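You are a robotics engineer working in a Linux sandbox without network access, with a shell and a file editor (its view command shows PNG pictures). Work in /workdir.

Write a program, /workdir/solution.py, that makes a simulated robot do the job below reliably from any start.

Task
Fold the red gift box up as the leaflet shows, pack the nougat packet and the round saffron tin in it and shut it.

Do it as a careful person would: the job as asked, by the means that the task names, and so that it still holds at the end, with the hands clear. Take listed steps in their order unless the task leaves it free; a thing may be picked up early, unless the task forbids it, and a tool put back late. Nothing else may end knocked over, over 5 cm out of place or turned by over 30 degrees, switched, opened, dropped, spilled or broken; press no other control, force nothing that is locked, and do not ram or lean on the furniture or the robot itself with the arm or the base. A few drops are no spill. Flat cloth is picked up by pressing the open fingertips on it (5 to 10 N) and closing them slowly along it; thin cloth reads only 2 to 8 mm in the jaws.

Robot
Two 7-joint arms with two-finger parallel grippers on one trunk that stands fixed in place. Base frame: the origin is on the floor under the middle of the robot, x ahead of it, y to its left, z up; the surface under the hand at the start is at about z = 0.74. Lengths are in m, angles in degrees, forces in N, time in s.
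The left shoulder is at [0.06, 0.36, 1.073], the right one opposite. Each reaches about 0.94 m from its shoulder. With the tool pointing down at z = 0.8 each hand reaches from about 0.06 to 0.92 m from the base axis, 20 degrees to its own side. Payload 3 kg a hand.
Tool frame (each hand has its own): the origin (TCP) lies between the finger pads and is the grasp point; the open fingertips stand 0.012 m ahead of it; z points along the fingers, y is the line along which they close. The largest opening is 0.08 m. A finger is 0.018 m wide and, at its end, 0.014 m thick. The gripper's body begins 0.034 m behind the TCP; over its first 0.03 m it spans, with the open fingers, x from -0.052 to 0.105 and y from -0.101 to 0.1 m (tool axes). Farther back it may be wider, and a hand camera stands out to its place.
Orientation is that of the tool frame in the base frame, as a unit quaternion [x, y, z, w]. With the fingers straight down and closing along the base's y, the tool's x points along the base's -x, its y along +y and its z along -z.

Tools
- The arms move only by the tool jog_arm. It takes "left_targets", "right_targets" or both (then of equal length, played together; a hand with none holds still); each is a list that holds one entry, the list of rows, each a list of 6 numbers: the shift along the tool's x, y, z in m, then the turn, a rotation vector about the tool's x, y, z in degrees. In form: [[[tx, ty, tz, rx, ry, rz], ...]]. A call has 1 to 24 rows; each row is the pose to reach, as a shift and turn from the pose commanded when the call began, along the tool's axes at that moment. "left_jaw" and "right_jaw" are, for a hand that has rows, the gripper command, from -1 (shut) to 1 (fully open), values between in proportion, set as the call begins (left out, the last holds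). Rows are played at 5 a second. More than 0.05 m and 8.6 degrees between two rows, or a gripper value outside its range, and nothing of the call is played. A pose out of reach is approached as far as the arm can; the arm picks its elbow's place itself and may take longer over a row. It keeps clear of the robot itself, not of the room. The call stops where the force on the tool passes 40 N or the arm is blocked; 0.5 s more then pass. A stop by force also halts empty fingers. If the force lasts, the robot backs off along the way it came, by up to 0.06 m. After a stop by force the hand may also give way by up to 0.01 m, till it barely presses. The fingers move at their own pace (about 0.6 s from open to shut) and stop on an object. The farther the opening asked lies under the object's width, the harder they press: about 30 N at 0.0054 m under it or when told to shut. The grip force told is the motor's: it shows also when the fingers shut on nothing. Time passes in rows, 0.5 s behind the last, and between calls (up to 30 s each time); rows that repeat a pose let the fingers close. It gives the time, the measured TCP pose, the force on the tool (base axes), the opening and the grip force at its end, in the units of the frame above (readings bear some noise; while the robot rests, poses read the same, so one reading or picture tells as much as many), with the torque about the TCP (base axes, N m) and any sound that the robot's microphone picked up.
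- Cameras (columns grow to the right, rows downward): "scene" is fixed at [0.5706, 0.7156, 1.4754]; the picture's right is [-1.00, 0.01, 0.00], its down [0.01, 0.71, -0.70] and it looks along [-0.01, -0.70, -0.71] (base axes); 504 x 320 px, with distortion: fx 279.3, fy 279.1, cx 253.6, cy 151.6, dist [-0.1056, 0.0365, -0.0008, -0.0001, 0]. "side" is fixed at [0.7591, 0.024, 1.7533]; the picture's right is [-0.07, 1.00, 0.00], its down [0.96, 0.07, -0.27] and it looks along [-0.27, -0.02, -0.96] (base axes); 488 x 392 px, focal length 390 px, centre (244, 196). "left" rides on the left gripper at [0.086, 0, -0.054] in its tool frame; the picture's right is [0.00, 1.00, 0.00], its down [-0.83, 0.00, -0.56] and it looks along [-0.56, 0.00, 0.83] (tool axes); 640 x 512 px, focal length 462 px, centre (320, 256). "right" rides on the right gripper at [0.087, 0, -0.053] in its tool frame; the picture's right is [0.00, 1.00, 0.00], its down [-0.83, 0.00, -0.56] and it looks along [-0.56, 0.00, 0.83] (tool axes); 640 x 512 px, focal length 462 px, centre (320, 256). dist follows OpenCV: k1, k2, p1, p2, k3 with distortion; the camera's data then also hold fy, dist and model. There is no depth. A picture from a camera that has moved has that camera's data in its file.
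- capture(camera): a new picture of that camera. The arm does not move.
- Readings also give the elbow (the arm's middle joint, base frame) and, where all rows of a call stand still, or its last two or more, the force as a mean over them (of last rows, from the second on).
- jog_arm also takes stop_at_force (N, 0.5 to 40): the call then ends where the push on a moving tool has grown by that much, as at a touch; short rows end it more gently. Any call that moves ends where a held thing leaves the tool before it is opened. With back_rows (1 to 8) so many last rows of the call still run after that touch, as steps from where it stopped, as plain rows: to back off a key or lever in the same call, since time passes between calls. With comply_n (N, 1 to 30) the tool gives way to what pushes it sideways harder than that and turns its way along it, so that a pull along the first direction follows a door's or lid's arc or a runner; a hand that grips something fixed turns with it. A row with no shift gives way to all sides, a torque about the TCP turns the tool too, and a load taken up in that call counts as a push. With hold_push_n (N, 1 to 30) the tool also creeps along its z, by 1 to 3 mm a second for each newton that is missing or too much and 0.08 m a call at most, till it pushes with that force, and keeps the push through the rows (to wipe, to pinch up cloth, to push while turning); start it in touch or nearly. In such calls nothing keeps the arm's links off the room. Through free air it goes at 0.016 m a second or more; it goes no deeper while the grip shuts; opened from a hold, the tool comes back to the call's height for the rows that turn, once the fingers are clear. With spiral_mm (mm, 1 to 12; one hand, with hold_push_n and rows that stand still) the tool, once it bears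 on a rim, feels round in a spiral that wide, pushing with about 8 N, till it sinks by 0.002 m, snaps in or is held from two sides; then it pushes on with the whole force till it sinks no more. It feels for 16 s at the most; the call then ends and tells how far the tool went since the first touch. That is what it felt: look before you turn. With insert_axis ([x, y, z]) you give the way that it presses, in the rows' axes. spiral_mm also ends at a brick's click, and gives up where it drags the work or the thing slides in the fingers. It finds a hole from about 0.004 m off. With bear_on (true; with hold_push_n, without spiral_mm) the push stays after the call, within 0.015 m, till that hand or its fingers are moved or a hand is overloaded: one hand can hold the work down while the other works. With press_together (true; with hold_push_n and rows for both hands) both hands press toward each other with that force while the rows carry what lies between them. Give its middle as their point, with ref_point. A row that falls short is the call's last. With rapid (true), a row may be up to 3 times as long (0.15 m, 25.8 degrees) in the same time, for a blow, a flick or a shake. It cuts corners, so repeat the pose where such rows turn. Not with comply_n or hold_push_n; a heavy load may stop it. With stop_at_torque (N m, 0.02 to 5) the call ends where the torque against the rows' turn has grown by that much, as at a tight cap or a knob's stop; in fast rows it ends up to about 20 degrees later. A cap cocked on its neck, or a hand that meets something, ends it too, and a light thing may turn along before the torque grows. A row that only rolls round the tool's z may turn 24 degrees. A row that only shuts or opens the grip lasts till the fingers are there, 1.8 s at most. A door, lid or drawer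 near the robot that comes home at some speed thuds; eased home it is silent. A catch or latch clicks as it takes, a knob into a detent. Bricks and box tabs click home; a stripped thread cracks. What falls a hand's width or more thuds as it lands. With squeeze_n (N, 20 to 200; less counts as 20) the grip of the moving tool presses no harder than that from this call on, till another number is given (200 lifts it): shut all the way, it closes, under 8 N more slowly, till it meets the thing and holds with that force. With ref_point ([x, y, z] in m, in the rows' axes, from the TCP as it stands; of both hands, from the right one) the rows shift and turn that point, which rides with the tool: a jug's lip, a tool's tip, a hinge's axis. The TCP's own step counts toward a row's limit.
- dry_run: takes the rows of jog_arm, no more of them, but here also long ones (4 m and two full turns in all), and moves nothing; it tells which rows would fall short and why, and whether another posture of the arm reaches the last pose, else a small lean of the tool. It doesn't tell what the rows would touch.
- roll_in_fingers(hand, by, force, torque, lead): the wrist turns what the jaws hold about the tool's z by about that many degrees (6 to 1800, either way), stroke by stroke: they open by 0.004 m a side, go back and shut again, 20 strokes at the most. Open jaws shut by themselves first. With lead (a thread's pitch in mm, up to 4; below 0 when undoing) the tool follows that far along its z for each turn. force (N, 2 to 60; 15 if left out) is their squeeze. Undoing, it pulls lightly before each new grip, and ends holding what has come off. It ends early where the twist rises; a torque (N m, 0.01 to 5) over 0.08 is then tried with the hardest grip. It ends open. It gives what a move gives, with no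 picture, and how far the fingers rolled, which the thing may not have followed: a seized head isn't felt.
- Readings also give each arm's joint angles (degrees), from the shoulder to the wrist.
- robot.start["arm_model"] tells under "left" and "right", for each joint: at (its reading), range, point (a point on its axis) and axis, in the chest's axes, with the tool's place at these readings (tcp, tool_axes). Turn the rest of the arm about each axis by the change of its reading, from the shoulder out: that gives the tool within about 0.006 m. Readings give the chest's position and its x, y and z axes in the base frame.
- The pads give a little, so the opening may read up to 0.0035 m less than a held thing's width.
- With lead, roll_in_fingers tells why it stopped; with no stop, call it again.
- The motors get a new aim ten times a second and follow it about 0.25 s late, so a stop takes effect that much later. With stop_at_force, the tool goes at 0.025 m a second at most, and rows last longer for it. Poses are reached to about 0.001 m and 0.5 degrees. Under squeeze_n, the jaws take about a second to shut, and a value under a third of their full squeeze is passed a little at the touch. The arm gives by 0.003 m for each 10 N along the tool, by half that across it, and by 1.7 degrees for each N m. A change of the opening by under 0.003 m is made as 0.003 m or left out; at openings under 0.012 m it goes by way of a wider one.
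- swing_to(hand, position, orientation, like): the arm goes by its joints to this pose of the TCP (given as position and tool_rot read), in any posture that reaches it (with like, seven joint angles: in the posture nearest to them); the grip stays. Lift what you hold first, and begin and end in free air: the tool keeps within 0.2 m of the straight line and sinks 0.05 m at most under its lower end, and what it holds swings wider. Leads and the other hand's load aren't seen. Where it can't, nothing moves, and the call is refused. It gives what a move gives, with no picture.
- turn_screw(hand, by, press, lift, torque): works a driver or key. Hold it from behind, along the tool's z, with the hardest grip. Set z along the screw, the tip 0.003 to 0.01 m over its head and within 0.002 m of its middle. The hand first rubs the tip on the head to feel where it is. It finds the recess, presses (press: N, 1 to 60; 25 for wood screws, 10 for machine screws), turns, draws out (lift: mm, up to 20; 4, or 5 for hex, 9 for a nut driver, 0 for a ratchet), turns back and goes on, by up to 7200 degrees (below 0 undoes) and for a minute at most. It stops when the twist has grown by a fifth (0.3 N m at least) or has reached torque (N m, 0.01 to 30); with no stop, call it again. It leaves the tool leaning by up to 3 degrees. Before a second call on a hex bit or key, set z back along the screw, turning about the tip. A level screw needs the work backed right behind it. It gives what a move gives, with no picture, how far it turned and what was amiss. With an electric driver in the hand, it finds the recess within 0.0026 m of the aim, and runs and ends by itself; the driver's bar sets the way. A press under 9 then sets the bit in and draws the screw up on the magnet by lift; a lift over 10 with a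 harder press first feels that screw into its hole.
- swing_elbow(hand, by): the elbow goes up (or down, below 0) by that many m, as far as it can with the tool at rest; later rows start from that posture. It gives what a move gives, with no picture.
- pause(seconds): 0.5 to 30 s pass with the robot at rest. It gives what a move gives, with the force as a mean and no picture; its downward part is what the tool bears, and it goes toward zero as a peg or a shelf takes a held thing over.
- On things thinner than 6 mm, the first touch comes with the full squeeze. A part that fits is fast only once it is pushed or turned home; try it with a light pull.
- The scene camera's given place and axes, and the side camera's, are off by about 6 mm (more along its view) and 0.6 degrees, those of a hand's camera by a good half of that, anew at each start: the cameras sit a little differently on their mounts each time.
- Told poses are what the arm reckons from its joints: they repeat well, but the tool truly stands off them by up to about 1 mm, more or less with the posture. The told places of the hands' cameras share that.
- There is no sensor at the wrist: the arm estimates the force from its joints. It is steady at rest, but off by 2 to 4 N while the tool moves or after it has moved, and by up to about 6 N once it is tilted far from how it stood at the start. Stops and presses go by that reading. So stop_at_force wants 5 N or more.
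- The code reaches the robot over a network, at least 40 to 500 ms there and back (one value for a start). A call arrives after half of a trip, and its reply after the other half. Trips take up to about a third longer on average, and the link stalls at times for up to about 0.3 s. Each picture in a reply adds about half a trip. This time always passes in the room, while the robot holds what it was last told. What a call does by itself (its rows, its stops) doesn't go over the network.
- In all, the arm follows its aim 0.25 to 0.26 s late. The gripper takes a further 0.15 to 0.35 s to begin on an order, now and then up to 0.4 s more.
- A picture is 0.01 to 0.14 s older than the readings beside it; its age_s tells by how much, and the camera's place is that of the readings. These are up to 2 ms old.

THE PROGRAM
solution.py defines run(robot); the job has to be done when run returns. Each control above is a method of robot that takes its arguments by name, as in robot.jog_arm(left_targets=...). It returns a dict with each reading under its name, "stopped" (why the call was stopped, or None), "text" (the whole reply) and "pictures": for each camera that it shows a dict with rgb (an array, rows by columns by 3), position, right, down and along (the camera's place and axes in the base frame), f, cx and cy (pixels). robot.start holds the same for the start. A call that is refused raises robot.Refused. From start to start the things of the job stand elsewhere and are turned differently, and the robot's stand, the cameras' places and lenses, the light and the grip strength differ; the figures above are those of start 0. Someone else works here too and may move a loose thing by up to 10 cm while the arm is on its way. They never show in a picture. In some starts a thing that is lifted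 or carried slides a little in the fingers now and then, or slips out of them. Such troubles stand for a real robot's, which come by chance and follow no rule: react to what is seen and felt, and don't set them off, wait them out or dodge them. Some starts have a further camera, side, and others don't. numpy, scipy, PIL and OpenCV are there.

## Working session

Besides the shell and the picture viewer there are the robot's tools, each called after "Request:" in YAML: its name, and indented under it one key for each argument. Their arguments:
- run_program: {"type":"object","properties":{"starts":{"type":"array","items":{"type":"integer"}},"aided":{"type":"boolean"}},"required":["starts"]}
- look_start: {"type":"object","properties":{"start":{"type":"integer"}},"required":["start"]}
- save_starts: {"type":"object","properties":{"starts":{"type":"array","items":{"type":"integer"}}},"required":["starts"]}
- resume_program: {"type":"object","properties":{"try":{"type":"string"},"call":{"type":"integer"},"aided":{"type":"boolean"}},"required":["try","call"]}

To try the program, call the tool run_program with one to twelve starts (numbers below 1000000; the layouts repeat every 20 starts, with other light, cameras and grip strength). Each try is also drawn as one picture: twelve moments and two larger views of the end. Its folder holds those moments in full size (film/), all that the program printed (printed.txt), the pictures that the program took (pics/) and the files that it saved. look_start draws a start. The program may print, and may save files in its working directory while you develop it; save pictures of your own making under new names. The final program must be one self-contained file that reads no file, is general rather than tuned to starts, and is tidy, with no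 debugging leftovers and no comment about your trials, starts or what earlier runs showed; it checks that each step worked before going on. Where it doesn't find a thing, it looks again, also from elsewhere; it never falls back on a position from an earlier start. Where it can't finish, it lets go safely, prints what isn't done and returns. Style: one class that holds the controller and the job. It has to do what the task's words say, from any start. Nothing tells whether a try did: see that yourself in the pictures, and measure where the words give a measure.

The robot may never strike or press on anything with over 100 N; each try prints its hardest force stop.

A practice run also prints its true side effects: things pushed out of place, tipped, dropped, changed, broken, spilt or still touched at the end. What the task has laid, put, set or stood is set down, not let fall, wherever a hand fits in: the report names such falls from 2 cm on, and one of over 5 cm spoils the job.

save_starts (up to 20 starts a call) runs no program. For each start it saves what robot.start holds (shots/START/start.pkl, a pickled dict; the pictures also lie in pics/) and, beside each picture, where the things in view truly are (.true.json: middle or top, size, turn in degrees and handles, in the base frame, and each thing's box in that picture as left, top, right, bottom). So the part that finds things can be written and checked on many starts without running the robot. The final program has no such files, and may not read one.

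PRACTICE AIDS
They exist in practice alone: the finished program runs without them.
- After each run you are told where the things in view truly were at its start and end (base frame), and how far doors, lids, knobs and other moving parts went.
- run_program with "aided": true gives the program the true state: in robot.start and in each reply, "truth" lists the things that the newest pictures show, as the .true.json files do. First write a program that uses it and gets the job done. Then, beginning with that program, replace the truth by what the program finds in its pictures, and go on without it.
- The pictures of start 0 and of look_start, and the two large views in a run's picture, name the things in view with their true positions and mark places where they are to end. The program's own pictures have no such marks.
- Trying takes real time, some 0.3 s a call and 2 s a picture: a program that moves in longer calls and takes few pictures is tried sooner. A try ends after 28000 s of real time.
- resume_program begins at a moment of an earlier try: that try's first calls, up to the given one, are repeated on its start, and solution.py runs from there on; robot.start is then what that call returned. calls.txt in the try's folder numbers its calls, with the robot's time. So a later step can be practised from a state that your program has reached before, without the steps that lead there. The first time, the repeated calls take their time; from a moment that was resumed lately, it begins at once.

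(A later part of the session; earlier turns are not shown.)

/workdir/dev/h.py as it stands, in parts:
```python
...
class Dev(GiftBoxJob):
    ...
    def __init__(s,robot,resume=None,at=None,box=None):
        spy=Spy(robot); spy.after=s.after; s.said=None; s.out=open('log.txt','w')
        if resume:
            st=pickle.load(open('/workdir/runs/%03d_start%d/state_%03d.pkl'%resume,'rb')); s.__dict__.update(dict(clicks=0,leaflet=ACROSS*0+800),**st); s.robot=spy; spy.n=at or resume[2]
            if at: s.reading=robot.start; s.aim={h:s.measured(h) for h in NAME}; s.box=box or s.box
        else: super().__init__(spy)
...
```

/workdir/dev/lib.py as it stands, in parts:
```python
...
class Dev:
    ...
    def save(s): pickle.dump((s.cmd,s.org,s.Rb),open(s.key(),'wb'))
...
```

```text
                                                                          ^^^^^^^^^^^^^^^^
ValueError: The truth value of an array with more than one element is ambiguous. Use a.any() or a.all()

start 8: the program crashed; ended at 358 s after 173 calls; force stops 0; side effects: gift box front is still touched; picture: runs/099_start8/film.png
truly, at the start (base frame, m): red gift box middle [0.465, 0.233, 0.741], turned -112.0 degrees; nougat packet middle [0.464, -0.085, 0.759], turned 62.0 degrees; red gift box inside top [0.469, 0.231, 0.742], turned -112.0 degrees; round saffron tin middle [0.552, -0.125, 0.758], turned 74.0 degrees; gift board middle [0.505, -0.103, 0.744], turned 66.0 degrees; red gift box right lid wing middle [0.589, 0.074, 0.741], turned to 0.0 degrees (shut 90.0, open 0.0); red gift box left front ear middle [0.426, 0.365, 0.741], turned to -0.0 degrees (shut 90.0, open 0.0); red gift box left outer wall middle [0.509, 0.341, 0.741], turned to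 -0.0 degrees (shut 90.0, open 0.0); red gift box left wall top middle [0.521, 0.372, 0.741], turned to 0.0 degrees (shut 90.0, open 0.0); red gift box right back ear middle [0.504, 0.1, 0.741], turned to 0.0 degrees (shut 90.0, open 0.0); red gift box front wall middle [0.385, 0.265, 0.741], turned to 0.0 degrees (shut 90.0, open 0.0); red gift box left inner wall middle [0.533, 0.402, 0.741], turned to 0.0 degrees (shut 90.0, open 0.0); red gift box left back ear middle [0.585, 0.301, 0.741], turned to 0.0 degrees (shut 90.0, open 0.0); red gift box tuck flap middle [0.702, 0.137, 0.741], turned to -0.0 degrees (shut 90.0, open 0.0); red gift box back wall middle [0.546, 0.2, 0.741], turned to -0.0 degrees (shut 90.0, open 0.0); red gift box lid middle [0.625, 0.168, 0.741], turned to -0.0 degrees (shut 90.0, open 0.0)
truly, at the end (base frame, m): red gift box middle [0.553, 0.271, 0.741], turned -85.0 degrees; nougat packet middle [0.464, -0.085, 0.759], turned 62.0 degrees; red gift box inside top [0.557, 0.272, 0.742], turned -85.0 degrees; round saffron tin middle [0.552, -0.125, 0.758], turned 74.0 degrees; red gift box right inner wall middle [0.569, 0.089, 0.742], turned to 0.2 degrees (shut 90.0, open 0.0); red gift box right wall top middle [0.566, 0.122, 0.741], turned to -0.2 degrees (shut 90.0, open 0.0); red gift box front wall middle [0.497, 0.266, 0.772], turned to 89.9 degrees (shut 90.0, open 0.0); red gift box right outer wall middle [0.563, 0.155, 0.741], turned to 0.1 degrees (shut 90.0, open 0.0); red gift box left front ear middle [0.484, 0.373, 0.771], turned to -7.5 degrees (shut 90.0, open 0.0); red gift box right back ear middle [0.624, 0.17, 0.77], turned to -10.4 degrees (shut 90.0, open 0.0); red gift box right front ear middle [0.504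, 0.159, 0.771], turned to -7.5 degrees (shut 90.0, open 0.0); red gift box left outer wall middle [0.542, 0.388, 0.741], turned to 0.0 degrees (shut 90.0, open 0.0); red gift box back wall middle [0.609, 0.277, 0.772], turned to 88.6 degrees (shut 90.0, open 0.0); red gift box right lid wing middle [0.62, 0.176, 0.859], turned to 0.1 degrees (shut 90.0, open 0.0); red gift box lid middle [0.611, 0.277, 0.858], turned to 1.1 degrees (shut 90.0, open 0.0); red gift box left wall top middle [0.539, 0.421, 0.741], turned to 0.1 degrees (shut 90.0, open 0.0)
truly, parts that move: red gift box right lid wing turns from 90 (shut) to 0 (open) degrees: 0 at the start, 0 to 0.1 on the way, 0.1 at the end; red gift box left front ear turns from 90 (shut) to 0 (open) degrees: -0 at the start, -20.2 to -0 on the way, -7.5 at the end; red gift box left outer wall turns from 90 (shut) to 0 (open) degrees: -0 at the start, -0 to -0 on the way, 0 at the end; red gift box left wall top turns from 90 (shut) to 0 (open) degrees: 0 at the start, 0 to 0.1 on the way, 0.1 at the end; red gift box right back ear turns from 90 (shut) to 0 (open) degrees: 0 at the start, -24.1 to 0 on the way, -10.4 at the end; red gift box front wall turns from 90 (shut) to 0 (open) degrees: 0 at the start, 0 to 146.5 on the way, 89.9 at the end; red gift box left inner wall turns from 90 (shut) to 0 (open) degrees: 0 at the start, 0 to 0 on the way, -0 at the end; red gift box left back ear turns from 90 (shut) to 0 (open) degrees: 0 at the start, -24.1 to 0.1 on the way, -10.4 at the end
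Traceback (most recent call last):
  File "solution.py", line 4, in run
    Dev(robot).whole()
    ~~~~~~~~~~~~~~~~^^
  File "/workdir/dev/h.py", line 76, in whole
    ok=s.steps(*['fetch_blank','fold_front_wall','raise_back_wall','crease_back_wall','turn_for_ears',('fold_ears',LEFT),('fold_ears',RIGHT),'straighten_walls','fold_left_wall','fold_right_wall',('pack',NOUGAT),('pack',TIN),'fold_wings','shut_box'][skip:])
  File "/workdir/dev/h.py", line 87, in steps
    try: getattr(s,name)(*args)
         ~~~~~~~~~~~~~~~^^^^^^^
  File "/workdir/job.py", line 815, in turn_for_ears
    self.hold_panel(RIGHT)
    ~~~~~~~~~~~~~~~^^^^^^^
  File "/workdir/job.py", line 632, in hold_panel
    self.go(hand, self.pose((hand * 190, -10, 110), rotation), over(8), jaw=76)
    ~~~~~~~^^^^^^^^^^^^^^^^^^^^^^^^^^^^^^^^^^^^^^^^^^^^^^^^^^^^^^^^^^^^^^^^^^^^
  File "/workdir/job.py", line 256, in go
    self.move({hand: poses}, **options)
    ~~~~~~~~~^^^^^^^^^^^^^^^^^^^^^^^^^^
  File "/workdir/dev/h.py", line 82, in move
    if f.f_code.co_name not in s.fine: return super().move(ways,**k)
                                              ~~~~~~~~~~~~^^^^^^^^^^
  File "/workdir/job.py", line 232, in move
    self.reading = self.robot.jog_arm(**call)
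                   ~~~~~~~~~~~~~~~~~~^^^^^^^^
  File "/workdir/dev/h.py", line 16, in g
    r=f(**a); s.n+=1; s.see(r); s.after(k,a,r); return r
                                ~~~~~~~^^^^^^^
  File "/workdir/dev/h.py", line 55, in after
    o+=' | %s p%s F%s w%.0f q4 %.0f q6 %.0f q7 %.0f'%(NAME[h][0],to_frame(s.box or (0,0,0),s.measured(h)[0]).round().astype(int),F.round().astype(int),s.opening(h),q[3],q[5],q[6])
                                                                          ^^^^^^^^^^^^^^^^
ValueError: The truth value of an array with more than one element is ambiguous. Use a.any() or a.all()

start 9: the program crashed; ended at 339 s after 172 calls; force stops 0; side effects: gift box front is still touched; picture: runs/099_start9/film.png
truly, at the start (base frame, m): red gift box middle [0.414, 0.266, 0.741], turned -109.0 degrees; nougat packet middle [0.478, -0.16, 0.759], turned -114.0 degrees; red gift box inside top [0.418, 0.265, 0.742], turned -109.0 degrees; round saffron tin middle [0.386, -0.127, 0.758], turned -102.0 degrees; red gift box left outer wall middle [0.453, 0.377, 0.741], turned to -0.0 degrees (shut 90.0, open 0.0); red gift box left wall top middle [0.464, 0.408, 0.741], turned to 0.0 degrees (shut 90.0, open 0.0); red gift box left back ear middle [0.531, 0.34, 0.741], turned to 0.0 degrees (shut 90.0, open 0.0); red gift box left inner wall middle [0.474, 0.439, 0.741], turned to 0.0 degrees (shut 90.0, open 0.0); red gift box left front ear middle [0.369, 0.396, 0.741], turned to -0.0 degrees (shut 90.0, open 0.0); red gift box back wall middle [0.497, 0.237, 0.741], turned to -0.0 degrees (shut 90.0, open 0.0); red gift box left lid wing middle [0.612, 0.304, 0.741], turned to 0.0 degrees (shut 90.0, open 0.0);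 red gift box front wall middle [0.333, 0.294, 0.741], turned to 0.0 degrees (shut 90.0, open 0.0); red gift box lid middle [0.578, 0.209, 0.741], turned to -0.0 degrees (shut 90.0, open 0.0); gift board middle [0.435, -0.145, 0.744], turned -110.0 degrees; red gift box right back ear middle [0.46, 0.136, 0.741], turned to 0.0 degrees (shut 90.0, open 0.0); red gift box right outer wall middle [0.376, 0.155, 0.741], turned to -0.0 degrees (shut 90.0, open 0.0)
truly, at the end (base frame, m): red gift box middle [0.553, 0.275, 0.741], turned -85.0 degrees; nougat packet middle [0.478, -0.16, 0.759], turned -114.0 degrees; red gift box inside top [0.557, 0.275, 0.742], turned -85.0 degrees; round saffron tin middle [0.386, -0.127, 0.758], turned -102.0 degrees; red gift box right inner wall middle [0.569, 0.092, 0.742], turned to 0.2 degrees (shut 90.0, open 0.0); red gift box right wall top middle [0.567, 0.125, 0.742], turned to 0.1 degrees (shut 90.0, open 0.0); red gift box front wall middle [0.498, 0.27, 0.772], turned to 91.2 degrees (shut 90.0, open 0.0); red gift box right outer wall middle [0.564, 0.158, 0.742], turned to 0.0 degrees (shut 90.0, open 0.0); red gift box left front ear middle [0.485, 0.377, 0.771], turned to -9.2 degrees (shut 90.0, open 0.0); red gift box right back ear middle [0.623, 0.173, 0.771], turned to -8.5 degrees (shut 90.0, open 0.0); red gift box right front ear middle [0.504, 0.162, 0.771], turned to -9.2 degrees (shut 90.0, open 0.0); red gift box left outer wall middle [0.543, 0.391, 0.741], turned to 0.4 degrees (shut 90.0, open 0.0); red gift box back wall middle [0.61, 0.28, 0.772], turned to 87.8 degrees (shut 90.0, open 0.0); red gift box right lid wing middle [0.622, 0.18, 0.86], turned to 0.0 degrees (shut 90.0, open 0.0); red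 gift box lid middle [0.613, 0.28, 0.858], turned to 1.1 degrees (shut 90.0, open 0.0); red gift box left back ear middle [0.604, 0.388, 0.77], turned to -8.5 degrees (shut 90.0, open 0.0)
truly, parts that move: red gift box left outer wall turns from 90 (shut) to 0 (open) degrees: -0 at the start, -0 to 0.4 on the way, 0.4 at the end; red gift box left wall top turns from 90 (shut) to 0 (open) degrees: 0 at the start, 0 to 0.5 on the way, 0.5 at the end; red gift box left back ear turns from 90 (shut) to 0 (open) degrees: 0 at the start, -21.2 to 0 on the way, -8.5 at the end; red gift box left inner wall turns from 90 (shut) to 0 (open) degrees: 0 at the start, 0 to 0 on the way, -0 at the end; red gift box left front ear turns from 90 (shut) to 0 (open) degrees: -0 at the start, -23 to 0.1 on the way, -9.2 at the end; red gift box back wall turns from 90 (shut) to 0 (open) degrees: -0 at the start, -0 to 149.5 on the way, 87.8 at the end; red gift box left lid wing turns from 90 (shut) to 0 (open) degrees: 0 at the start, 0 to 0.1 on the way, 0 at the end; red gift box front wall turns from 90 (shut) to 0 (open) degrees: 0 at the start, 0 to 147.4 on the way, 91.2 at the end
Traceback (most recent call last):
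  File "solution.py", line 4, in run
    Dev(robot).whole()
    ~~~~~~~~~~~~~~~~^^
  File "/workdir/dev/h.py", line 76, in whole
    ok=s.steps(*['fetch_blank','fold_front_wall','raise_back_wall','crease_back_wall','turn_for_ears',('fold_ears',LEFT),('fold_ears',RIGHT),'straighten_walls','fold_left_wall','fold_right_wall',('pack',NOUGAT),('pack',TIN),'fold_wings','shut_box'][skip:])
  File "/workdir/dev/h.py", line 87, in steps
    try: getattr(s,name)(*args)
         ~~~~~~~~~~~~~~~^^^^^^^
  File "/workdir/job.py", line 815, in turn_for_ears
    self.hold_panel(RIGHT)
    ~~~~~~~~~~~~~~~^^^^^^^
  File "/workdir/job.py", line 632, in hold_panel
    self.go(hand, self.pose((hand * 190, -10, 110), rotation), over(8), jaw=76)
    ~~~~~~~^^^^^^^^^^^^^^^^^^^^^^^^^^^^^^^^^^^^^^^^^^^^^^^^^^^^^^^^^^^^^^^^^^^^
  File "/workdir/job.py", line 256, in go
    self.move({hand: poses}, **options)
    ~~~~~~~~~^^^^^^^^^^^^^^^^^^^^^^^^^^
  File "/workdir/dev/h.py", line 82, in move
    if f.f_code.co_name not in s.fine: return super().move(ways,**k)
                                              ~~~~~~~~~~~~^^^^^^^^^^
  File "/workdir/job.py", line 232, in move
    self.reading = self.robot.jog_arm(**call)
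                   ~~~~~~~~~~~~~~~~~~^^^^^^^^
  File "/workdir/dev/h.py", line 16, in g
    r=f(**a); s.n+=1; s.see(r); s.after(k,a,r); return r
                                ~~~~~~~^^^^^^^
  File "/workdir/dev/h.py", line 55, in after
    o+=' | %s p%s F%s w%.0f q4 %.0f q6 %.0f q7 %.0f'%(NAME[h][0],to_frame(s.box or (0,0,0),s.measured(h)[0]).round().astype(int),F.round().astype(int),s.opening(h),q[3],q[5],q[6])
                                                                          ^^^^^^^^^^^^^^^^
ValueError: The truth value of an array with more than one element is ambiguous. Use a.any() or a.all()

start 14: the program ran to its end; ended at 132 s after 88 calls; force stops 1, the hardest at 40 N; side effects: none; picture: runs/099_start14/film.png
truly, at the start (base frame, m): red gift box middle [0.456, 0.185, 0.741], turned -59.0 degrees; nougat packet middle [0.544, -0.185, 0.759], turned -59.0 degrees; red gift box inside top [0.46, 0.187, 0.742], turned -59.0 degrees; round saffron tin middle [0.464, -0.241, 0.758], turned -47.0 degrees; gift board middle [0.507, -0.211, 0.744], turned -55.0 degrees; red gift box back wall middle [0.531, 0.23, 0.741], turned to -0.0 degrees (shut 90.0, open 0.0); red gift box lid middle [0.604, 0.274, 0.741], turned to 0.0 degrees (shut 90.0, open 0.0); red gift box left lid wing middle [0.554, 0.361, 0.741], turned to 0.0 degrees (shut 90.0, open 0.0); red gift box left back ear middle [0.474, 0.322, 0.741], turned to 0.0 degrees (shut 90.0, open 0.0); red gift box tuck flap middle [0.675, 0.316, 0.741], turned to -0.0 degrees (shut 90.0, open 0.0); red gift box right lid wing middle [0.657, 0.188, 0.741], turned to 0.0 degrees (shut 90.0, open 0.0); red gift box right back ear middle [0.585, 0.136, 0.741], turned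 to 0.0 degrees (shut 90.0, open 0.0); red gift box left outer wall middle [0.396, 0.285, 0.741], turned to -0.0 degrees (shut 90.0, open 0.0); red gift box left wall top middle [0.379, 0.314, 0.741], turned to 0.0 degrees (shut 90.0, open 0.0); red gift box right outer wall middle [0.516, 0.085, 0.741], turned to -0.0 degrees (shut 90.0, open 0.0); red gift box right inner wall middle [0.55, 0.028, 0.741], turned to 0.0 degrees (shut 90.0, open 0.0)
truly, at the end (base frame, m): red gift box middle [0.483, 0.268, 0.741], turned -42.0 degrees; nougat packet middle [0.544, -0.185, 0.759], turned -59.0 degrees; red gift box inside top [0.485, 0.271, 0.742], turned -42.0 degrees; round saffron tin middle [0.464, -0.241, 0.758], turned -47.0 degrees; red gift box front wall middle [0.429, 0.208, 0.758], turned to 34.8 degrees (shut 90.0, open 0.0); red gift box right front ear middle [0.51, 0.137, 0.758], turned to 0.4 degrees (shut 90.0, open 0.0); red gift box back wall middle [0.541, 0.333, 0.741], turned to -0.1 degrees (shut 90.0, open 0.0); red gift box left front ear middle [0.349, 0.281, 0.758], turned to 1.2 degrees (shut 90.0, open 0.0); red gift box right outer wall middle [0.57, 0.19, 0.741], turned to 0.0 degrees (shut 90.0, open 0.0); red gift box left outer wall middle [0.396, 0.346, 0.741], turned to 0.0 degrees (shut 90.0, open 0.0); red gift box right back ear middle [0.62, 0.26, 0.741], turned to 0.0 degrees (shut 90.0, open 0.0); red gift box left back ear middle [0.459, 0.404, 0.741], turned to 0.0 degrees (shut 90.0, open 0.0); red gift box right wall top middle [0.595, 0.168, 0.741], turned to 0.3 degrees (shut 90.0, open 0.0); red gift box left wall top middle [0.371, 0.368, 0.741], turned to 0.4 degrees (shut 90.0, open 0.0); red gift box lid middle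 [0.598, 0.397, 0.741], turned to 0.1 degrees (shut 90.0, open 0.0); red gift box right inner wall middle [0.619, 0.146, 0.741], turned to 0.3 degrees (shut 90.0, open 0.0)
truly, parts that move: red gift box back wall turns from 90 (shut) to 0 (open) degrees: -0 at the start, -0.3 to 2.2 on the way, -0.1 at the end; red gift box lid turns from 90 (shut) to 0 (open) degrees: 0 at the start, 0 to 0.3 on the way, 0.1 at the end; red gift box left lid wing turns from 90 (shut) to 0 (open) degrees: 0 at the start, 0 to 0.9 on the way, 0.9 at the end; red gift box left back ear turns from 90 (shut) to 0 (open) degrees: 0 at the start, 0 to 0 on the way, 0 at the end; red gift box tuck flap turns from 90 (shut) to 0 (open) degrees: -0 at the start, -0 to -0 on the way, 0 at the end; red gift box right lid wing turns from 90 (shut) to 0 (open) degrees: 0 at the start, -0.2 to 0 on the way, 0 at the end; red gift box right back ear turns from 90 (shut) to 0 (open) degrees: 0 at the start, 0 to 0 on the way, 0 at the end; red gift box left outer wall turns from 90 (shut) to 0 (open) degrees: -0 at the start, -0 to -0 on the way, 0 at the end
STOP 83 ['fold_front_wall:750'] stopped in row 4 (left hand): the force on the tool passed its limit at 40 N (the readings
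TROUBLE fold_front_wall stopped in row 4 (left hand): the force on the tool passed its limit at 40 N (the readings are from after the stop); the commanded pose is now the measured one
== 88 t131 end [-2 +32 +1] F=35

start 17: the program crashed; ended at 390 s after 250 calls; force stops 0; side effects: gift box front is still touched; picture: runs/099_start17/film.png
truly, at the start (base frame, m): red gift box middle [0.436, 0.295, 0.741], turned -136.0 degrees; nougat packet middle [0.452, -0.044, 0.759], turned 30.0 degrees; red gift box inside top [0.439, 0.292, 0.742], turned -136.0 degrees; round saffron tin middle [0.506, -0.124, 0.758], turned 42.0 degrees; red gift box front wall middle [0.376, 0.358, 0.741], turned to 0.0 degrees (shut 90.0, open 0.0); red gift box right front ear middle [0.299, 0.282, 0.741], turned to -0.0 degrees (shut 90.0, open 0.0); red gift box right outer wall middle [0.352, 0.214, 0.741], turned to -0.0 degrees (shut 90.0, open 0.0); red gift box left front ear middle [0.455, 0.432, 0.741], turned to -0.0 degrees (shut 90.0, open 0.0); red gift box back wall middle [0.497, 0.232, 0.741], turned to -0.0 degrees (shut 90.0, open 0.0); red gift box left outer wall middle [0.521, 0.376, 0.741], turned to -0.0 degrees (shut 90.0, open 0.0); red gift box right wall top middle [0.328, 0.191, 0.741], turned to 0.0 degrees (shut 90.0, open 0.0); red gift box left wall top middle [0.545, 0.399, 0.741], turned to 0.0 degrees (shut 90.0, open 0.0); red gift box right back ear middle [0.418, 0.159, 0.741], turned to 0.0 degrees (shut 90.0, open 0.0); red gift box left back ear middle [0.574, 0.308, 0.741], turned to 0.0 degrees (shut 90.0, open 0.0); red gift box right inner wall middle [0.304, 0.168, 0.741], turned to 0.0 degrees (shut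 90.0, open 0.0); red gift box left inner wall middle [0.569, 0.422, 0.741], turned to 0.0 degrees (shut 90.0, open 0.0)
truly, at the end (base frame, m): red gift box middle [0.554, 0.273, 0.741], turned -85.0 degrees; nougat packet middle [0.452, -0.044, 0.759], turned 30.0 degrees; red gift box inside top [0.558, 0.273, 0.742], turned -85.0 degrees; round saffron tin middle [0.506, -0.124, 0.758], turned 42.0 degrees; red gift box right inner wall middle [0.57, 0.091, 0.741], turned to 0.1 degrees (shut 90.0, open 0.0); red gift box right wall top middle [0.567, 0.123, 0.741], turned to -0.1 degrees (shut 90.0, open 0.0); red gift box front wall middle [0.498, 0.268, 0.772], turned to 90.3 degrees (shut 90.0, open 0.0); red gift box right outer wall middle [0.564, 0.156, 0.741], turned to 0.0 degrees (shut 90.0, open 0.0); red gift box left front ear middle [0.486, 0.375, 0.77], turned to -6.3 degrees (shut 90.0, open 0.0); red gift box right back ear middle [0.624, 0.171, 0.77], turned to -9.6 degrees (shut 90.0, open 0.0); red gift box right front ear middle [0.505, 0.16, 0.77], turned to -6.3 degrees (shut 90.0, open 0.0); red gift box left outer wall middle [0.544, 0.39, 0.741], turned to 0.1 degrees (shut 90.0, open 0.0); red gift box back wall middle [0.611, 0.278, 0.772], turned to 88.1 degrees (shut 90.0, open 0.0); red gift box right lid wing middle [0.621, 0.178, 0.859], turned to 0.2 degrees (shut 90.0, open 0.0); red gift box lid middle [0.613, 0.278, 0.858], turned to 1.0 degrees (shut 90.0, open 0.0); red gift box left wall top middle [0.541, 0.423, 0.741], turned to 0.6 degrees (shut 90.0, open 0.0)
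truly, parts that move: red gift box front wall turns from 90 (shut) to 0 (open) degrees: 0 at the start, 0 to 145.9 on the way, 90.3 at the end; red gift box right front ear turns from 90 (shut) to 0 (open) degrees: -0 at the start, -18.5 to -0 on the way, -6.3 at the end; red gift box right outer wall turns from 90 (shut) to 0 (open) degrees: -0 at the start, -9.9 to 0.1 on the way, 0 at the end; red gift box left front ear turns from 90 (shut) to 0 (open) degrees: -0 at the start, -18.5 to -0 on the way, -6.3 at the end; red gift box back wall turns from 90 (shut) to 0 (open) degrees: -0 at the start, -0 to 150.2 on the way, 88.1 at the end; red gift box left outer wall turns from 90 (shut) to 0 (open) degrees: -0 at the start, -0 to 0.1 on the way, 0.1 at the end; red gift box right wall top turns from 90 (shut) to 0 (open) degrees: 0 at the start, -0.4 to 3.4 on the way, -0.1 at the end; red gift box left wall top turns from 90 (shut) to 0 (open) degrees: 0 at the start, 0 to 0.6 on the way, 0.6 at the end
Traceback (most recent call last):
  File "solution.py", line 4, in run
    Dev(robot).whole()
    ~~~~~~~~~~~~~~~~^^
  File "/workdir/dev/h.py", line 76, in whole
    ok=s.steps(*['fetch_blank','fold_front_wall','raise_back_wall','crease_back_wall','turn_for_ears',('fold_ears',LEFT),('fold_ears',RIGHT),'straighten_walls','fold_left_wall','fold_right_wall',('pack',NOUGAT),('pack',TIN),'fold_wings','shut_box'][skip:])
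  File "/workdir/dev/h.py", line 87, in steps
    try: getattr(s,name)(*args)
         ~~~~~~~~~~~~~~~^^^^^^^
  File "/workdir/job.py", line 815, in turn_for_ears
    self.hold_panel(RIGHT)
    ~~~~~~~~~~~~~~~^^^^^^^
  File "/workdir/job.py", line 632, in hold_panel
    self.go(hand, self.pose((hand * 190, -10, 110), rotation), over(8), jaw=76)
    ~~~~~~~^^^^^^^^^^^^^^^^^^^^^^^^^^^^^^^^^^^^^^^^^^^^^^^^^^^^^^^^^^^^^^^^^^^^
  File "/workdir/job.py", line 256, in go
    self.move({hand: poses}, **options)
    ~~~~~~~~~^^^^^^^^^^^^^^^^^^^^^^^^^^
  File "/workdir/dev/h.py", line 82, in move
    if f.f_code.co_name not in s.fine: return super().move(ways,**k)
                                              ~~~~~~~~~~~~^^^^^^^^^^
  File "/workdir/job.py", line 232, in move
    self.reading = self.robot.jog_arm(**call)
                   ~~~~~~~~~~~~~~~~~~^^^^^^^^
  File "/workdir/dev/h.py", line 16, in g
    r=f(**a); s.n+=1; s.see(r); s.after(k,a,r); return r
                                ~~~~~~~^^^^^^^
  File "/workdir/dev/h.py", line 55, in after
    o+=' | %s p%s F%s w%.0f q4 %.0f q6 %.0f q7 %.0f'%(NAME[h][0],to_frame(s.box or (0,0,0),s.measured(h)[0]).round().astype(int),F.round().astype(int),s.opening(h),q[3],q[5],q[6])
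                                                                          ^^^^^^^^^^^^^^^^
ValueError: The truth value of an array with more than one element is ambiguous. Use a.any() or a.all()

start 10: the program crashed; ended at 266 s after 133 calls; force stops 0; side effects: gift box front is still touched; picture: runs/099_start10/film.png
truly, at the start (base frame, m): red gift box middle [0.566, 0.224, 0.741], turned -49.0 degrees; nougat packet middle [0.608, -0.235, 0.759], turned -154.0 degrees; red gift box inside top [0.569, 0.227, 0.742], turned -49.0 degrees; round saffron tin middle [0.558, -0.151, 0.758], turned -142.0 degrees; gift board middle [0.585, -0.196, 0.744], turned -150.0 degrees; red gift box left outer wall middle [0.49, 0.313, 0.741], turned to -0.0 degrees (shut 90.0, open 0.0); red gift box left wall top middle [0.468, 0.338, 0.741], turned to 0.0 degrees (shut 90.0, open 0.0); red gift box left front ear middle [0.431, 0.25, 0.741], turned to -0.0 degrees (shut 90.0, open 0.0); red gift box left inner wall middle [0.446, 0.363, 0.741], turned to 0.0 degrees (shut 90.0, open 0.0); red gift box left back ear middle [0.56, 0.362, 0.741], turned to 0.0 degrees (shut 90.0, open 0.0); red gift box front wall middle [0.501, 0.167, 0.741], turned to 0.0 degrees (shut 90.0, open 0.0); red gift box back wall middle [0.632, 0.281, 0.741], turned to -0.0 degrees (shut 90.0, open 0.0); red gift box left lid wing middle [0.632, 0.414, 0.741], turned to 0.0 degrees (shut 90.0, open 0.0); red gift box lid middle [0.697, 0.337, 0.741], turned to 0.0 degrees (shut 90.0, open 0.0); red gift box right outer wall middle [0.643, 0.136, 0.741], turned to -0.0 degrees (shut 90.0, open 0.0); red gift box right front ear middle [0.573, 0.087, 0.741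], turned to -0.0 degrees (shut 90.0, open 0.0)
truly, at the end (base frame, m): red gift box middle [0.554, 0.271, 0.741], turned -85.0 degrees; nougat packet middle [0.608, -0.235, 0.759], turned -154.0 degrees; red gift box inside top [0.558, 0.272, 0.742], turned -85.0 degrees; round saffron tin middle [0.558, -0.151, 0.758], turned -142.0 degrees; red gift box right inner wall middle [0.57, 0.089, 0.743], turned to 0.1 degrees (shut 90.0, open 0.0); red gift box right wall top middle [0.568, 0.122, 0.742], turned to -0.0 degrees (shut 90.0, open 0.0); red gift box front wall middle [0.499, 0.267, 0.772], turned to 89.9 degrees (shut 90.0, open 0.0); red gift box right outer wall middle [0.565, 0.155, 0.742], turned to 0.2 degrees (shut 90.0, open 0.0); red gift box left front ear middle [0.485, 0.374, 0.77], turned to -9.3 degrees (shut 90.0, open 0.0); red gift box right back ear middle [0.625, 0.17, 0.771], turned to -9.7 degrees (shut 90.0, open 0.0); red gift box right front ear middle [0.504, 0.159, 0.771], turned to -9.3 degrees (shut 90.0, open 0.0); red gift box left outer wall middle [0.544, 0.388, 0.741], turned to 0.3 degrees (shut 90.0, open 0.0); red gift box back wall middle [0.611, 0.277, 0.772], turned to 88.4 degrees (shut 90.0, open 0.0); red gift box right lid wing middle [0.621, 0.177, 0.86], turned to 0.0 degrees (shut 90.0, open 0.0); red gift box lid middle [0.613, 0.277, 0.858], turned to 1.0 degrees (shut 90.0, open 0.0); red gift box left wall top middle [0.541, 0.421, 0.741], turned to 0.1 degrees (shut 90.0, open 0.0)
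truly, parts that move: red gift box left outer wall turns from 90 (shut) to 0 (open) degrees: -0 at the start, -0 to 0.5 on the way, 0.3 at the end; red gift box left wall top turns from 90 (shut) to 0 (open) degrees: 0 at the start, 0 to 0.1 on the way, 0.1 at the end; red gift box left front ear turns from 90 (shut) to 0 (open) degrees: -0 at the start, -23 to -0 on the way, -9.3 at the end; red gift box left inner wall turns from 90 (shut) to 0 (open) degrees: 0 at the start, 0 to 0 on the way, -0 at the end; red gift box left back ear turns from 90 (shut) to 0 (open) degrees: 0 at the start, -23.1 to 0 on the way, -9.7 at the end; red gift box front wall turns from 90 (shut) to 0 (open) degrees: 0 at the start, 0 to 147.4 on the way, 89.9 at the end; red gift box back wall turns from 90 (shut) to 0 (open) degrees: -0 at the start, -0.2 to 150.2 on the way, 88.4 at the end; red gift box left lid wing turns from 90 (shut) to 0 (open) degrees: 0 at the start, 0 to 0.7 on the way, 0.6 at the end
Traceback (most recent call last):
  File "solution.py", line 4, in run
    Dev(robot).whole()
    ~~~~~~~~~~~~~~~~^^
  File "/workdir/dev/h.py", line 76, in whole
    ok=s.steps(*['fetch_blank','fold_front_wall','raise_back_wall','crease_back_wall','turn_for_ears',('fold_ears',LEFT),('fold_ears',RIGHT),'straighten_walls','fold_left_wall','fold_right_wall',('pack',NOUGAT),('pack',TIN),'fold_wings','shut_box'][skip:])
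  File "/workdir/dev/h.py", line 87, in steps
    try: getattr(s,name)(*args)
         ~~~~~~~~~~~~~~~^^^^^^^
  File "/workdir/job.py", line 815, in turn_for_ears
    self.hold_panel(RIGHT)
    ~~~~~~~~~~~~~~~^^^^^^^
  File "/workdir/job.py", line 632, in hold_panel
    self.go(hand, self.pose((hand * 190, -10, 110), rotation), over(8), jaw=76)
    ~~~~~~~^^^^^^^^^^^^^^^^^^^^^^^^^^^^^^^^^^^^^^^^^^^^^^^^^^^^^^^^^^^^^^^^^^^^
  File "/workdir/job.py", line 256, in go
    self.move({hand: poses}, **options)
    ~~~~~~~~~^^^^^^^^^^^^^^^^^^^^^^^^^^
  File "/workdir/dev/h.py", line 82, in move
    if f.f_code.co_name not in s.fine: return super().move(ways,**k)
                                              ~~~~~~~~~~~~^^^^^^^^^^
  File "/workdir/job.py", line 232, in move
    self.reading = self.robot.jog_arm(**call)
                   ~~~~~~~~~~~~~~~~~~^^^^^^^^
  File "/workdir/dev/h.py", line 16, in g
    r=f(**a); s.n+=1; s.see(r); s.after(k,a,r); return r
                                ~~~~~~~^^^^^^^
  File "/workdir/dev/h.py", line 55, in after
    o+=' | %s p%s F%s w%.0f q4 %.0f q6 %.0f q7 %.0f'%(NAME[h][0],to_frame(s.box or (0,0,0),s.measured(h)[0]).round().astype(int),F.round().astype(int),s.opening(h),q[3],q[5],q[6])
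                                                                          ^^^^^^^^^^^^^^^^
ValueError: The truth value of an array with more than one element is ambiguous. Use a.any() or a.all()

start 16: the program crashed; ended at 364 s after 229 calls; force stops 1, the hardest at 40 N; side effects: gift box front is still touched; picture: runs/099_start16/film.png
truly, at the start (base frame, m): red gift box middle [0.565, 0.16, 0.741], turned -143.0 degrees; nougat packet middle [0.543, -0.199, 0.759], turned 14.0 degrees; red gift box inside top [0.567, 0.157, 0.742], turned -143.0 degrees; round saffron tin middle [0.572, -0.292, 0.758], turned 26.0 degrees; gift board middle [0.557, -0.242, 0.744], turned 18.0 degrees; red gift box front wall middle [0.513, 0.229, 0.741], turned to 0.0 degrees (shut 90.0, open 0.0); red gift box left front ear middle [0.6, 0.293, 0.741], turned to -0.0 degrees (shut 90.0, open 0.0); red gift box right front ear middle [0.427, 0.163, 0.741], turned to -0.0 degrees (shut 90.0, open 0.0); red gift box left outer wall middle [0.658, 0.23, 0.741], turned to -0.0 degrees (shut 90.0, open 0.0); red gift box right outer wall middle [0.471, 0.089, 0.741], turned to -0.0 degrees (shut 90.0, open 0.0); red gift box left wall top middle [0.685, 0.25, 0.741], turned to 0.0 degrees (shut 90.0, open 0.0); red gift box back wall middle [0.617, 0.09, 0.741], turned to -0.0 degrees (shut 90.0, open 0.0); red gift box right wall top middle [0.445, 0.069, 0.741], turned to 0.0 degrees (shut 90.0, open 0.0); red gift box right lid wing middle [0.589, -0.04, 0.741], turned to 0.0 degrees (shut 90.0, open 0.0); red gift box left inner wall middle [0.711, 0.27, 0.741], turned to 0.0 degrees (shut 90.0, open 0.0); red gift box left back ear middle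 [0.703, 0.157, 0.741], turned to 0.0 degrees (shut 90.0, open 0.0)
truly, at the end (base frame, m): red gift box middle [0.554, 0.273, 0.741], turned -85.0 degrees; nougat packet middle [0.543, -0.199, 0.759], turned 14.0 degrees; red gift box inside top [0.558, 0.273, 0.742], turned -85.0 degrees; round saffron tin middle [0.572, -0.292, 0.758], turned 26.0 degrees; red gift box right inner wall middle [0.571, 0.091, 0.741], turned to 0.2 degrees (shut 90.0, open 0.0); red gift box right wall top middle [0.568, 0.123, 0.741], turned to -0.2 degrees (shut 90.0, open 0.0); red gift box front wall middle [0.499, 0.268, 0.772], turned to 90.2 degrees (shut 90.0, open 0.0); red gift box right outer wall middle [0.565, 0.157, 0.741], turned to 0.1 degrees (shut 90.0, open 0.0); red gift box left front ear middle [0.489, 0.376, 0.77], turned to -0.1 degrees (shut 90.0, open 0.0); red gift box right front ear middle [0.508, 0.16, 0.77], turned to -0.1 degrees (shut 90.0, open 0.0); red gift box right back ear middle [0.625, 0.171, 0.77], turned to -12.5 degrees (shut 90.0, open 0.0); red gift box left outer wall middle [0.544, 0.39, 0.741], turned to 0.0 degrees (shut 90.0, open 0.0); red gift box back wall middle [0.61, 0.278, 0.772], turned to 89.8 degrees (shut 90.0, open 0.0); red gift box right lid wing middle [0.619, 0.178, 0.859], turned to 0.0 degrees (shut 90.0, open 0.0); red gift box lid middle [0.61, 0.278, 0.858], turned to 0.1 degrees (shut 90.0, open 0.0); red gift box left wall top middle [0.541, 0.423, 0.741], turned to 0.5 degrees (shut 90.0, open 0.0)
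truly, parts that move: red gift box front wall turns from 90 (shut) to 0 (open) degrees: 0 at the start, 0 to 145.3 on the way, 90.2 at the end; red gift box left front ear turns from 90 (shut) to 0 (open) degrees: -0 at the start, -15 to 1.2 on the way, -0.1 at the end; red gift box right front ear turns from 90 (shut) to 0 (open) degrees: -0 at the start, -15 to 0.1 on the way, -0.1 at the end; red gift box left outer wall turns from 90 (shut) to 0 (open) degrees: -0 at the start, -0 to 0.1 on the way, 0 at the end; red gift box right outer wall turns from 90 (shut) to 0 (open) degrees: -0 at the start, -6.7 to 0.1 on the way, 0.1 at the end; red gift box left wall top turns from 90 (shut) to 0 (open) degrees: 0 at the start, 0 to 0.5 on the way, 0.5 at the end; red gift box back wall turns from 90 (shut) to 0 (open) degrees: -0 at the start, -0 to 152.1 on the way, 89.8 at the end; red gift box right wall top turns from 90 (shut) to 0 (open) degrees: 0 at the start, -0.3 to 2.4 on the way, -0.2 at the end
STOP 157 ['lift_edge:728', 'fold_front_wall:749'] stopped in row 3 (left hand): the force on the tool passed its limit at 40 N (the readings
Traceback (most recent call last):
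  File "solution.py", line 4, in run
    Dev(robot).whole()
    ~~~~~~~~~~~~~~~~^^
  File "/workdir/dev/h.py", line 76, in whole
    ok=s.steps(*['fetch_blank','fold_front_wall','raise_back_wall','crease_back_wall','turn_for_ears',('fold_ears',LEFT),('fold_ears',RIGHT),'straighten_walls','fold_left_wall','fold_right_wall',('pack',NOUGAT),('pack',TIN),'fold_wings','shut_box'][skip:])
  File "/workdir/dev/h.py", line 87, in steps
    try: getattr(s,name)(*args)
         ~~~~~~~~~~~~~~~^^^^^^^
  File "/workdir/job.py", line 815, in turn_for_ears
    self.hold_panel(RIGHT)
    ~~~~~~~~~~~~~~~^^^^^^^
  File "/workdir/job.py", line 632, in hold_panel
    self.go(hand, self.pose((hand * 190, -10, 110), rotation), over(8), jaw=76)
    ~~~~~~~^^^^^^^^^^^^^^^^^^^^^^^^^^^^^^^^^^^^^^^^^^^^^^^^^^^^^^^^^^^^^^^^^^^^
  File "/workdir/job.py", line 256, in go
    self.move({hand: poses}, **options)
    ~~~~~~~~~^^^^^^^^^^^^^^^^^^^^^^^^^^
  File "/workdir/dev/h.py", line 82, in move
    if f.f_code.co_name not in s.fine: return super().move(ways,**k)
                                              ~~~~~~~~~~~~^^^^^^^^^^
  File "/workdir/job.py", line 232, in move
    self.reading = self.robot.jog_arm(**call)
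                   ~~~~~~~~~~~~~~~~~~^^^^^^^^
  File "/workdir/dev/h.py", line 16, in g
    r=f(**a); s.n+=1; s.see(r); s.after(k,a,r); return r
                                ~~~~~~~^^^^^^^
  File "/workdir/dev/h.py", line 55, in after
    o+=' | %s p%s F%s w%.0f q4 %.0f q6 %.0f q7 %.0f'%(NAME[h][0],to_frame(s.box or (0,0,0),s.measured(h)[0]).round().astype(int),F.round().astype(int),s.opening(h),q[3],q[5],q[6])
                                                                          ^^^^^^^^^^^^^^^^
ValueError: The truth value of an array with more than one element is ambiguous. Use a.any() or a.all()
```

```bash
cd /workdir; sed -i 's/to_frame(s.box or (0,0,0),/to_frame((0,0,0) if s.box is None else s.box,/; s/s.box=box or s.box/s.box=s.box if box is None else box/' dev/h.py; for s in 3 5 8 9 10 14 16 17; do echo "s$s"; grep -E "leaflet|== .*fetch" runs/099_start$s/log.txt | tail -2 | cut -c1-150;  grep -E "fit [0-9]+ .* l \[" runs/099_start$s/log.txt | tail -1 | cut -c1-50; done; grep -A1 -E '^#(5[4-9]|6[0-3]|7[2-9]|8[0-4]) (jog|swing)' runs/099_start14/log.txt | grep -v '^--' | cut -c1-190
```

```text
s3
   leaflet [733 743 758 768 788 800 800 800 800 800 800 800 800 800] goal [450.  242.2 -38. ]
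== 68 t102 fetch_blank [+1 +1 +0] 
   fit 738 [463.7 241.5 -42. ] [-0 +1 -0]  l [ 2.7
s5
   leaflet [773 773 800 800 800 800 800 800 800 800 800 800 800 800] goal [450.  242.2 -38. ]
== 108 t144 fetch_blank [+0 +0 +1] 
   fit 786 [462.6 243.6 -43.4] [+1 -0 +0]  l [-1.5
s8
   leaflet [773 753 753 758 758 758 763 763 768 768 773 773 800 800] goal [450.  242.2 -38. ]
== 107 t187 fetch_blank [-1 -0 +1] 
   fit 728 [462.2 243.  -42.7] [-1 -1 +1]  l [ 0.9
s9
   leaflet [800 788 768 753 738 728 713 698 688 673 663 698 738 778] goal [417.7 242.2 -38. ]
== 107 t176 fetch_blank [-0 -1 +0] 
   fit 726 [422.1 246.  -42. ] [-0 -0 -0]  l [-0.4
s10
   leaflet [800 800 800 800 800 800 800 800 800 800 800 800 800 800] goal [450.  242.2 -38. ]
== 68 t107 fetch_blank [+0 -0 +1] 
   fit 665 [461.6 243.  -42.6] [-0 -0 +1]  l [ 4.7
s14
   leaflet [748 708 708 723 733 748 763 773 800 800 800 800 800 800] goal [450.  242.2 -38. ]
== 64 t91 fetch_blank [+1 +1 -0] 
   fit 758 [462.5 243.1 -42.7] [-0 -0 -0]  l [ 3.2
s16
   leaflet [800 800 800 800 800 800 800 800 800 800 800 800 800 800] goal [450.  242.2 -38. ]
== 145 t199 fetch_blank [+0 -0 +0] 
   fit 634 [454.6 245.9 -42.1] [-1 -0 +0]  l [2.1 
s17
   leaflet [800 800 800 800 800 800 800 798 773 763 758 748 783 800] goal [450.  242.2 -38. ]
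== 145 t189 fetch_blank [-1 +1 +0] 
   fit 780 [451.  247.4 -41.3] [-0 +0 +0]  l [-2.7
#56 swing swing:266 | l p[  1  64 211] F[0 1 2] w0 q4 131 q6 87 q7 -83
      [-0 -0 -0] 
#57 swing swing:266 | r p[  27 -140  212] F[ 0  0 -1] w0 q4 118 q6 48 q7 -75
#58 jog_a hold_base:622 | l p[ 0 39 23] F[-1  1  0] w60 q4 131 q6 67 q7 -86
#59 jog_a press:285 | l p[ 0 39 16] F[-5 -1 15] w60 q4 131 q6 66 q7 -86
#60 jog_a press:285 | l p[ 0 39 16] F[-7 -2 23] w60 q4 131 q6 66 q7 -86
#61 jog_a pin_blank:591 | r p[  27 -138  162] F[ 1 -1  0] w0 q4 119 q6 42 q7 -73
      [+0 +0 -0] 
#72 jog_a feel_edge:698 | r p[  27 -132   14] F[ 1 -1  0] w0 q4 114 q6 30 q7 -67
#73 jog_a feel_edge:698 | r p[  27 -131   14] F[ 1 -1  0] w0 q4 114 q6 30 q7 -67
#74 jog_a feel_edge:698 | r p[  27 -130   14] F[ 2 -2  1] w0 q4 114 q6 31 q7 -67
#75 jog_a feel_edge:698 | r p[  27 -130   14] F[ 2 -4  3] w0 q4 114 q6 31 q7 -67
#76 jog_a feel_edge:698 | r p[  27 -130   14] F[ 1 -7  4] w0 q4 113 q6 31 q7 -67
   felt +0.0 low 0.9 [+1 +1 -0] 
#77 jog_a lift_edge:728 | r p[  27 -117   49] F[  2 -11   3] w0 q4 112 q6 36 q7 -68
      [+1 +1 -0] F=35 
#78 jog_a lift_edge:730 | r p[  27 -137   13] F[-1 -1 -1] w0 q4 115 q6 30 q7 -66
      [+1 +1 -0] F=14 
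#79 jog_a lift_edge:733 | r p[  26 -129   14] F[-1 -1 -1] w0 q4 113 q6 31 q7 -66
#80 jog_a lift_edge:735 | r p[ 27 -93  59] F[ 2 -3  2] w0 q4 115 q6 21 q7 -63
      [+1 +1 -0] F=67 
#83 jog_a fold_front_wall:750 | r p[ 30 -87  52] F[ 1 -2 -1] w0 q4 114 q6 21 q7 -60
   >> stopped in row 4 (left hand): the force on the tool passed its limit at 40 N (the readings are from after the stop); the commanded pose is now the measured one
#84 jog_a fold_front_wall:750 | l p[ 1 41 16] F[-6  2 26] w60 q4 131 q6 66 q7 -86
      [-0 +13 -0] F=60 
```

```bash
cd /workdir; grep -A1 -E '^#(13[6-9]|14[0-3]|15[4-9]|16[0-1]|17[2-9]) (jog|swing)' runs/099_start16/log.txt | grep -v '^--' | cut -c1-170; ls runs/099_start14/film
```

```text
#138 swing swing:266 | l p[ -1  65 212] F[ 0 -2  1] w0 q4 133 q6 87 q7 -82
      [-1 -0 +0] 
#139 swing swing:266 | r p[  27 -140  212] F[ 1  0 -1] w0 q4 119 q6 48 q7 -75
#140 jog_a hold_base:622 | l p[ 0 39 24] F[1 1 0] w60 q4 133 q6 67 q7 -86
#141 jog_a press:285 | l p[ 0 39 18] F[-4 -1 20] w60 q4 132 q6 66 q7 -86
#142 jog_a pin_blank:591 | r p[  27 -139  162] F[ 0 -1  1] w0 q4 120 q6 42 q7 -72
#143 pause confirm_blank:506
#154 jog_a feel_edge:698 | r p[  26 -131   13] F[-1 -1 -1] w0 q4 114 q6 30 q7 -66
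#155 jog_a feel_edge:698 | r p[  26 -131   13] F[-1 -4  0] w0 q4 114 q6 30 q7 -67
#156 jog_a feel_edge:698 | r p[  27 -130   13] F[-1 -7  1] w0 q4 114 q6 30 q7 -67
   felt +0.8 low 0.3 [+0 -0 +0] 
#157 jog_a lift_edge:728 | r p[  27 -129   13] F[-1 -2  0] w0 q4 114 q6 30 q7 -67
   >> stopped in row 3 (left hand): the force on the tool passed its limit at 40 N (the readings are from after the stop); the commanded pose is now the measured one
#158 jog_a lift_edge:728 | l p[ 1 41 18] F[-4  1 21] w60 q4 132 q6 66 q7 -86
#159 jog_a lift_edge:739 | r p[  27 -143   77] F[ 1 -1 -1] w0 q4 119 q6 35 q7 -68
#160 jog_a feel_edge:693 | r p[  27 -143   18] F[ 0  0 -1] w0 q4 117 q6 30 q7 -66
#161 jog_a feel_mat:295 | r p[  27 -143   12] F[-1 -1  5] w0 q4 117 q6 29 q7 -66
#162 jog_a feel_edge:695 | r p[  27 -138   13] F[ 0 -1 -1] w0 q4 116 q6 30 q7 -66
#172 jog_a feel_edge:698 | r p[  27 -129   13] F[ 2 -5  5] w0 q4 113 q6 31 q7 -66
#173 jog_a feel_edge:698 | r p[  27 -129   13] F[ 1 -8  6] w0 q4 113 q6 31 q7 -66
   felt -1.7 low 0.2 [+1 +2 +0] 
#174 jog_a lift_edge:728 | r p[  27 -116   46] F[  3 -14   6] w0 q4 112 q6 36 q7 -68
      [+1 +3 +0] F=33 
#175 jog_a lift_edge:730 | r p[  27 -136   12] F[ 0 -1  0] w0 q4 115 q6 30 q7 -66
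      [+1 +3 +0] F=13 
#176 jog_a lift_edge:733 | r p[  27 -128   13] F[ 0 -1  0] w0 q4 113 q6 31 q7 -66
#177 jog_a lift_edge:735 | r p[ 27 -92  59] F[ 0 -3  1] w0 q4 115 q6 21 q7 -62
      [+1 +3 +0] F=66 
00_0s.png
01_8s.png
02_21s.png
03_32s.png
04_45s.png
05_53s.png
06_73s.png
07_85s.png
08_97s.png
09_110s.png
10_124s.png
11_132s.png
```

```bash
cd /workdir; for f in runs/098_start{0,9,15}/log.txt; do grep -E 'hold_base' $f | head -1 | cut -c1-120; done; grep -h STOP runs/09[4-8]_start*/printed.txt | grep -v -E "drag|take_gift" | sed -E 's/STOP [0-9]+ //; s/:[0-9]+//g; s/stopped in row//; s/: the force on the tool passed its limit at 40 N.*//' | sort | uniq -c; python -c "
from PIL import Image
a=[Image.open('runs/099_start14/film/'+f) for f in ('09_110s.png','10_124s.png')]
w=Image.new('RGB',(1280,400))
for i,x in enumerate(a): w.paste(x,(640*i,0))
w.save('tmp/o.png')"; sed -n 80,86p runs/099_start14/calls.txt
```

```text
#55 jog_a hold_base:592 | l p[ 0 39 23] F[1 0 0] w60 q4 134 q6 63 q7 -79
#233 jog_a hold_base:592 | l p[ 0 40 23] F[ 0 -1  1] w60 q4 131 q6 65 q7 -84
#115 jog_a hold_base:592 | l p[ 0 39 23] F[0 1 1] w60 q4 132 q6 66 q7 -83
      1 ['click_tabs', 'fold_side_wall', 'fold_left_wall']  2 (left hand)
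      1 ['click_tabs', 'fold_side_wall', 'fold_right_wall']  3 (right hand)
      1 ['click_tabs', 'fold_side_wall', 'fold_right_wall']  4 (right hand)
      1 ['close_lid', 'shut_box']  2 (right hand): the force on the tool passed its limit at 45 N (the reading
      1 ['fold_side_wall', 'fold_left_wall']  5 (left hand)
      1 ['lift_edge', 'fold_front_wall']  10 (left hand)
      1 ['lift_edge', 'fold_front_wall']  4 (left hand)
      1 ['lift_edge', 'fold_front_wall']  6 (left hand)
      1 ['put_gift', 'pack']  1 (right hand): the force on the tool changed by as much as was asked; the 
80 116.4 s jog_arm
81 117.8 s pause
82 118.0 s capture
83 119.5 s jog_arm
84 121.6 s jog_arm
85 124.5 s jog_arm
86 127.2 s jog_arm
```

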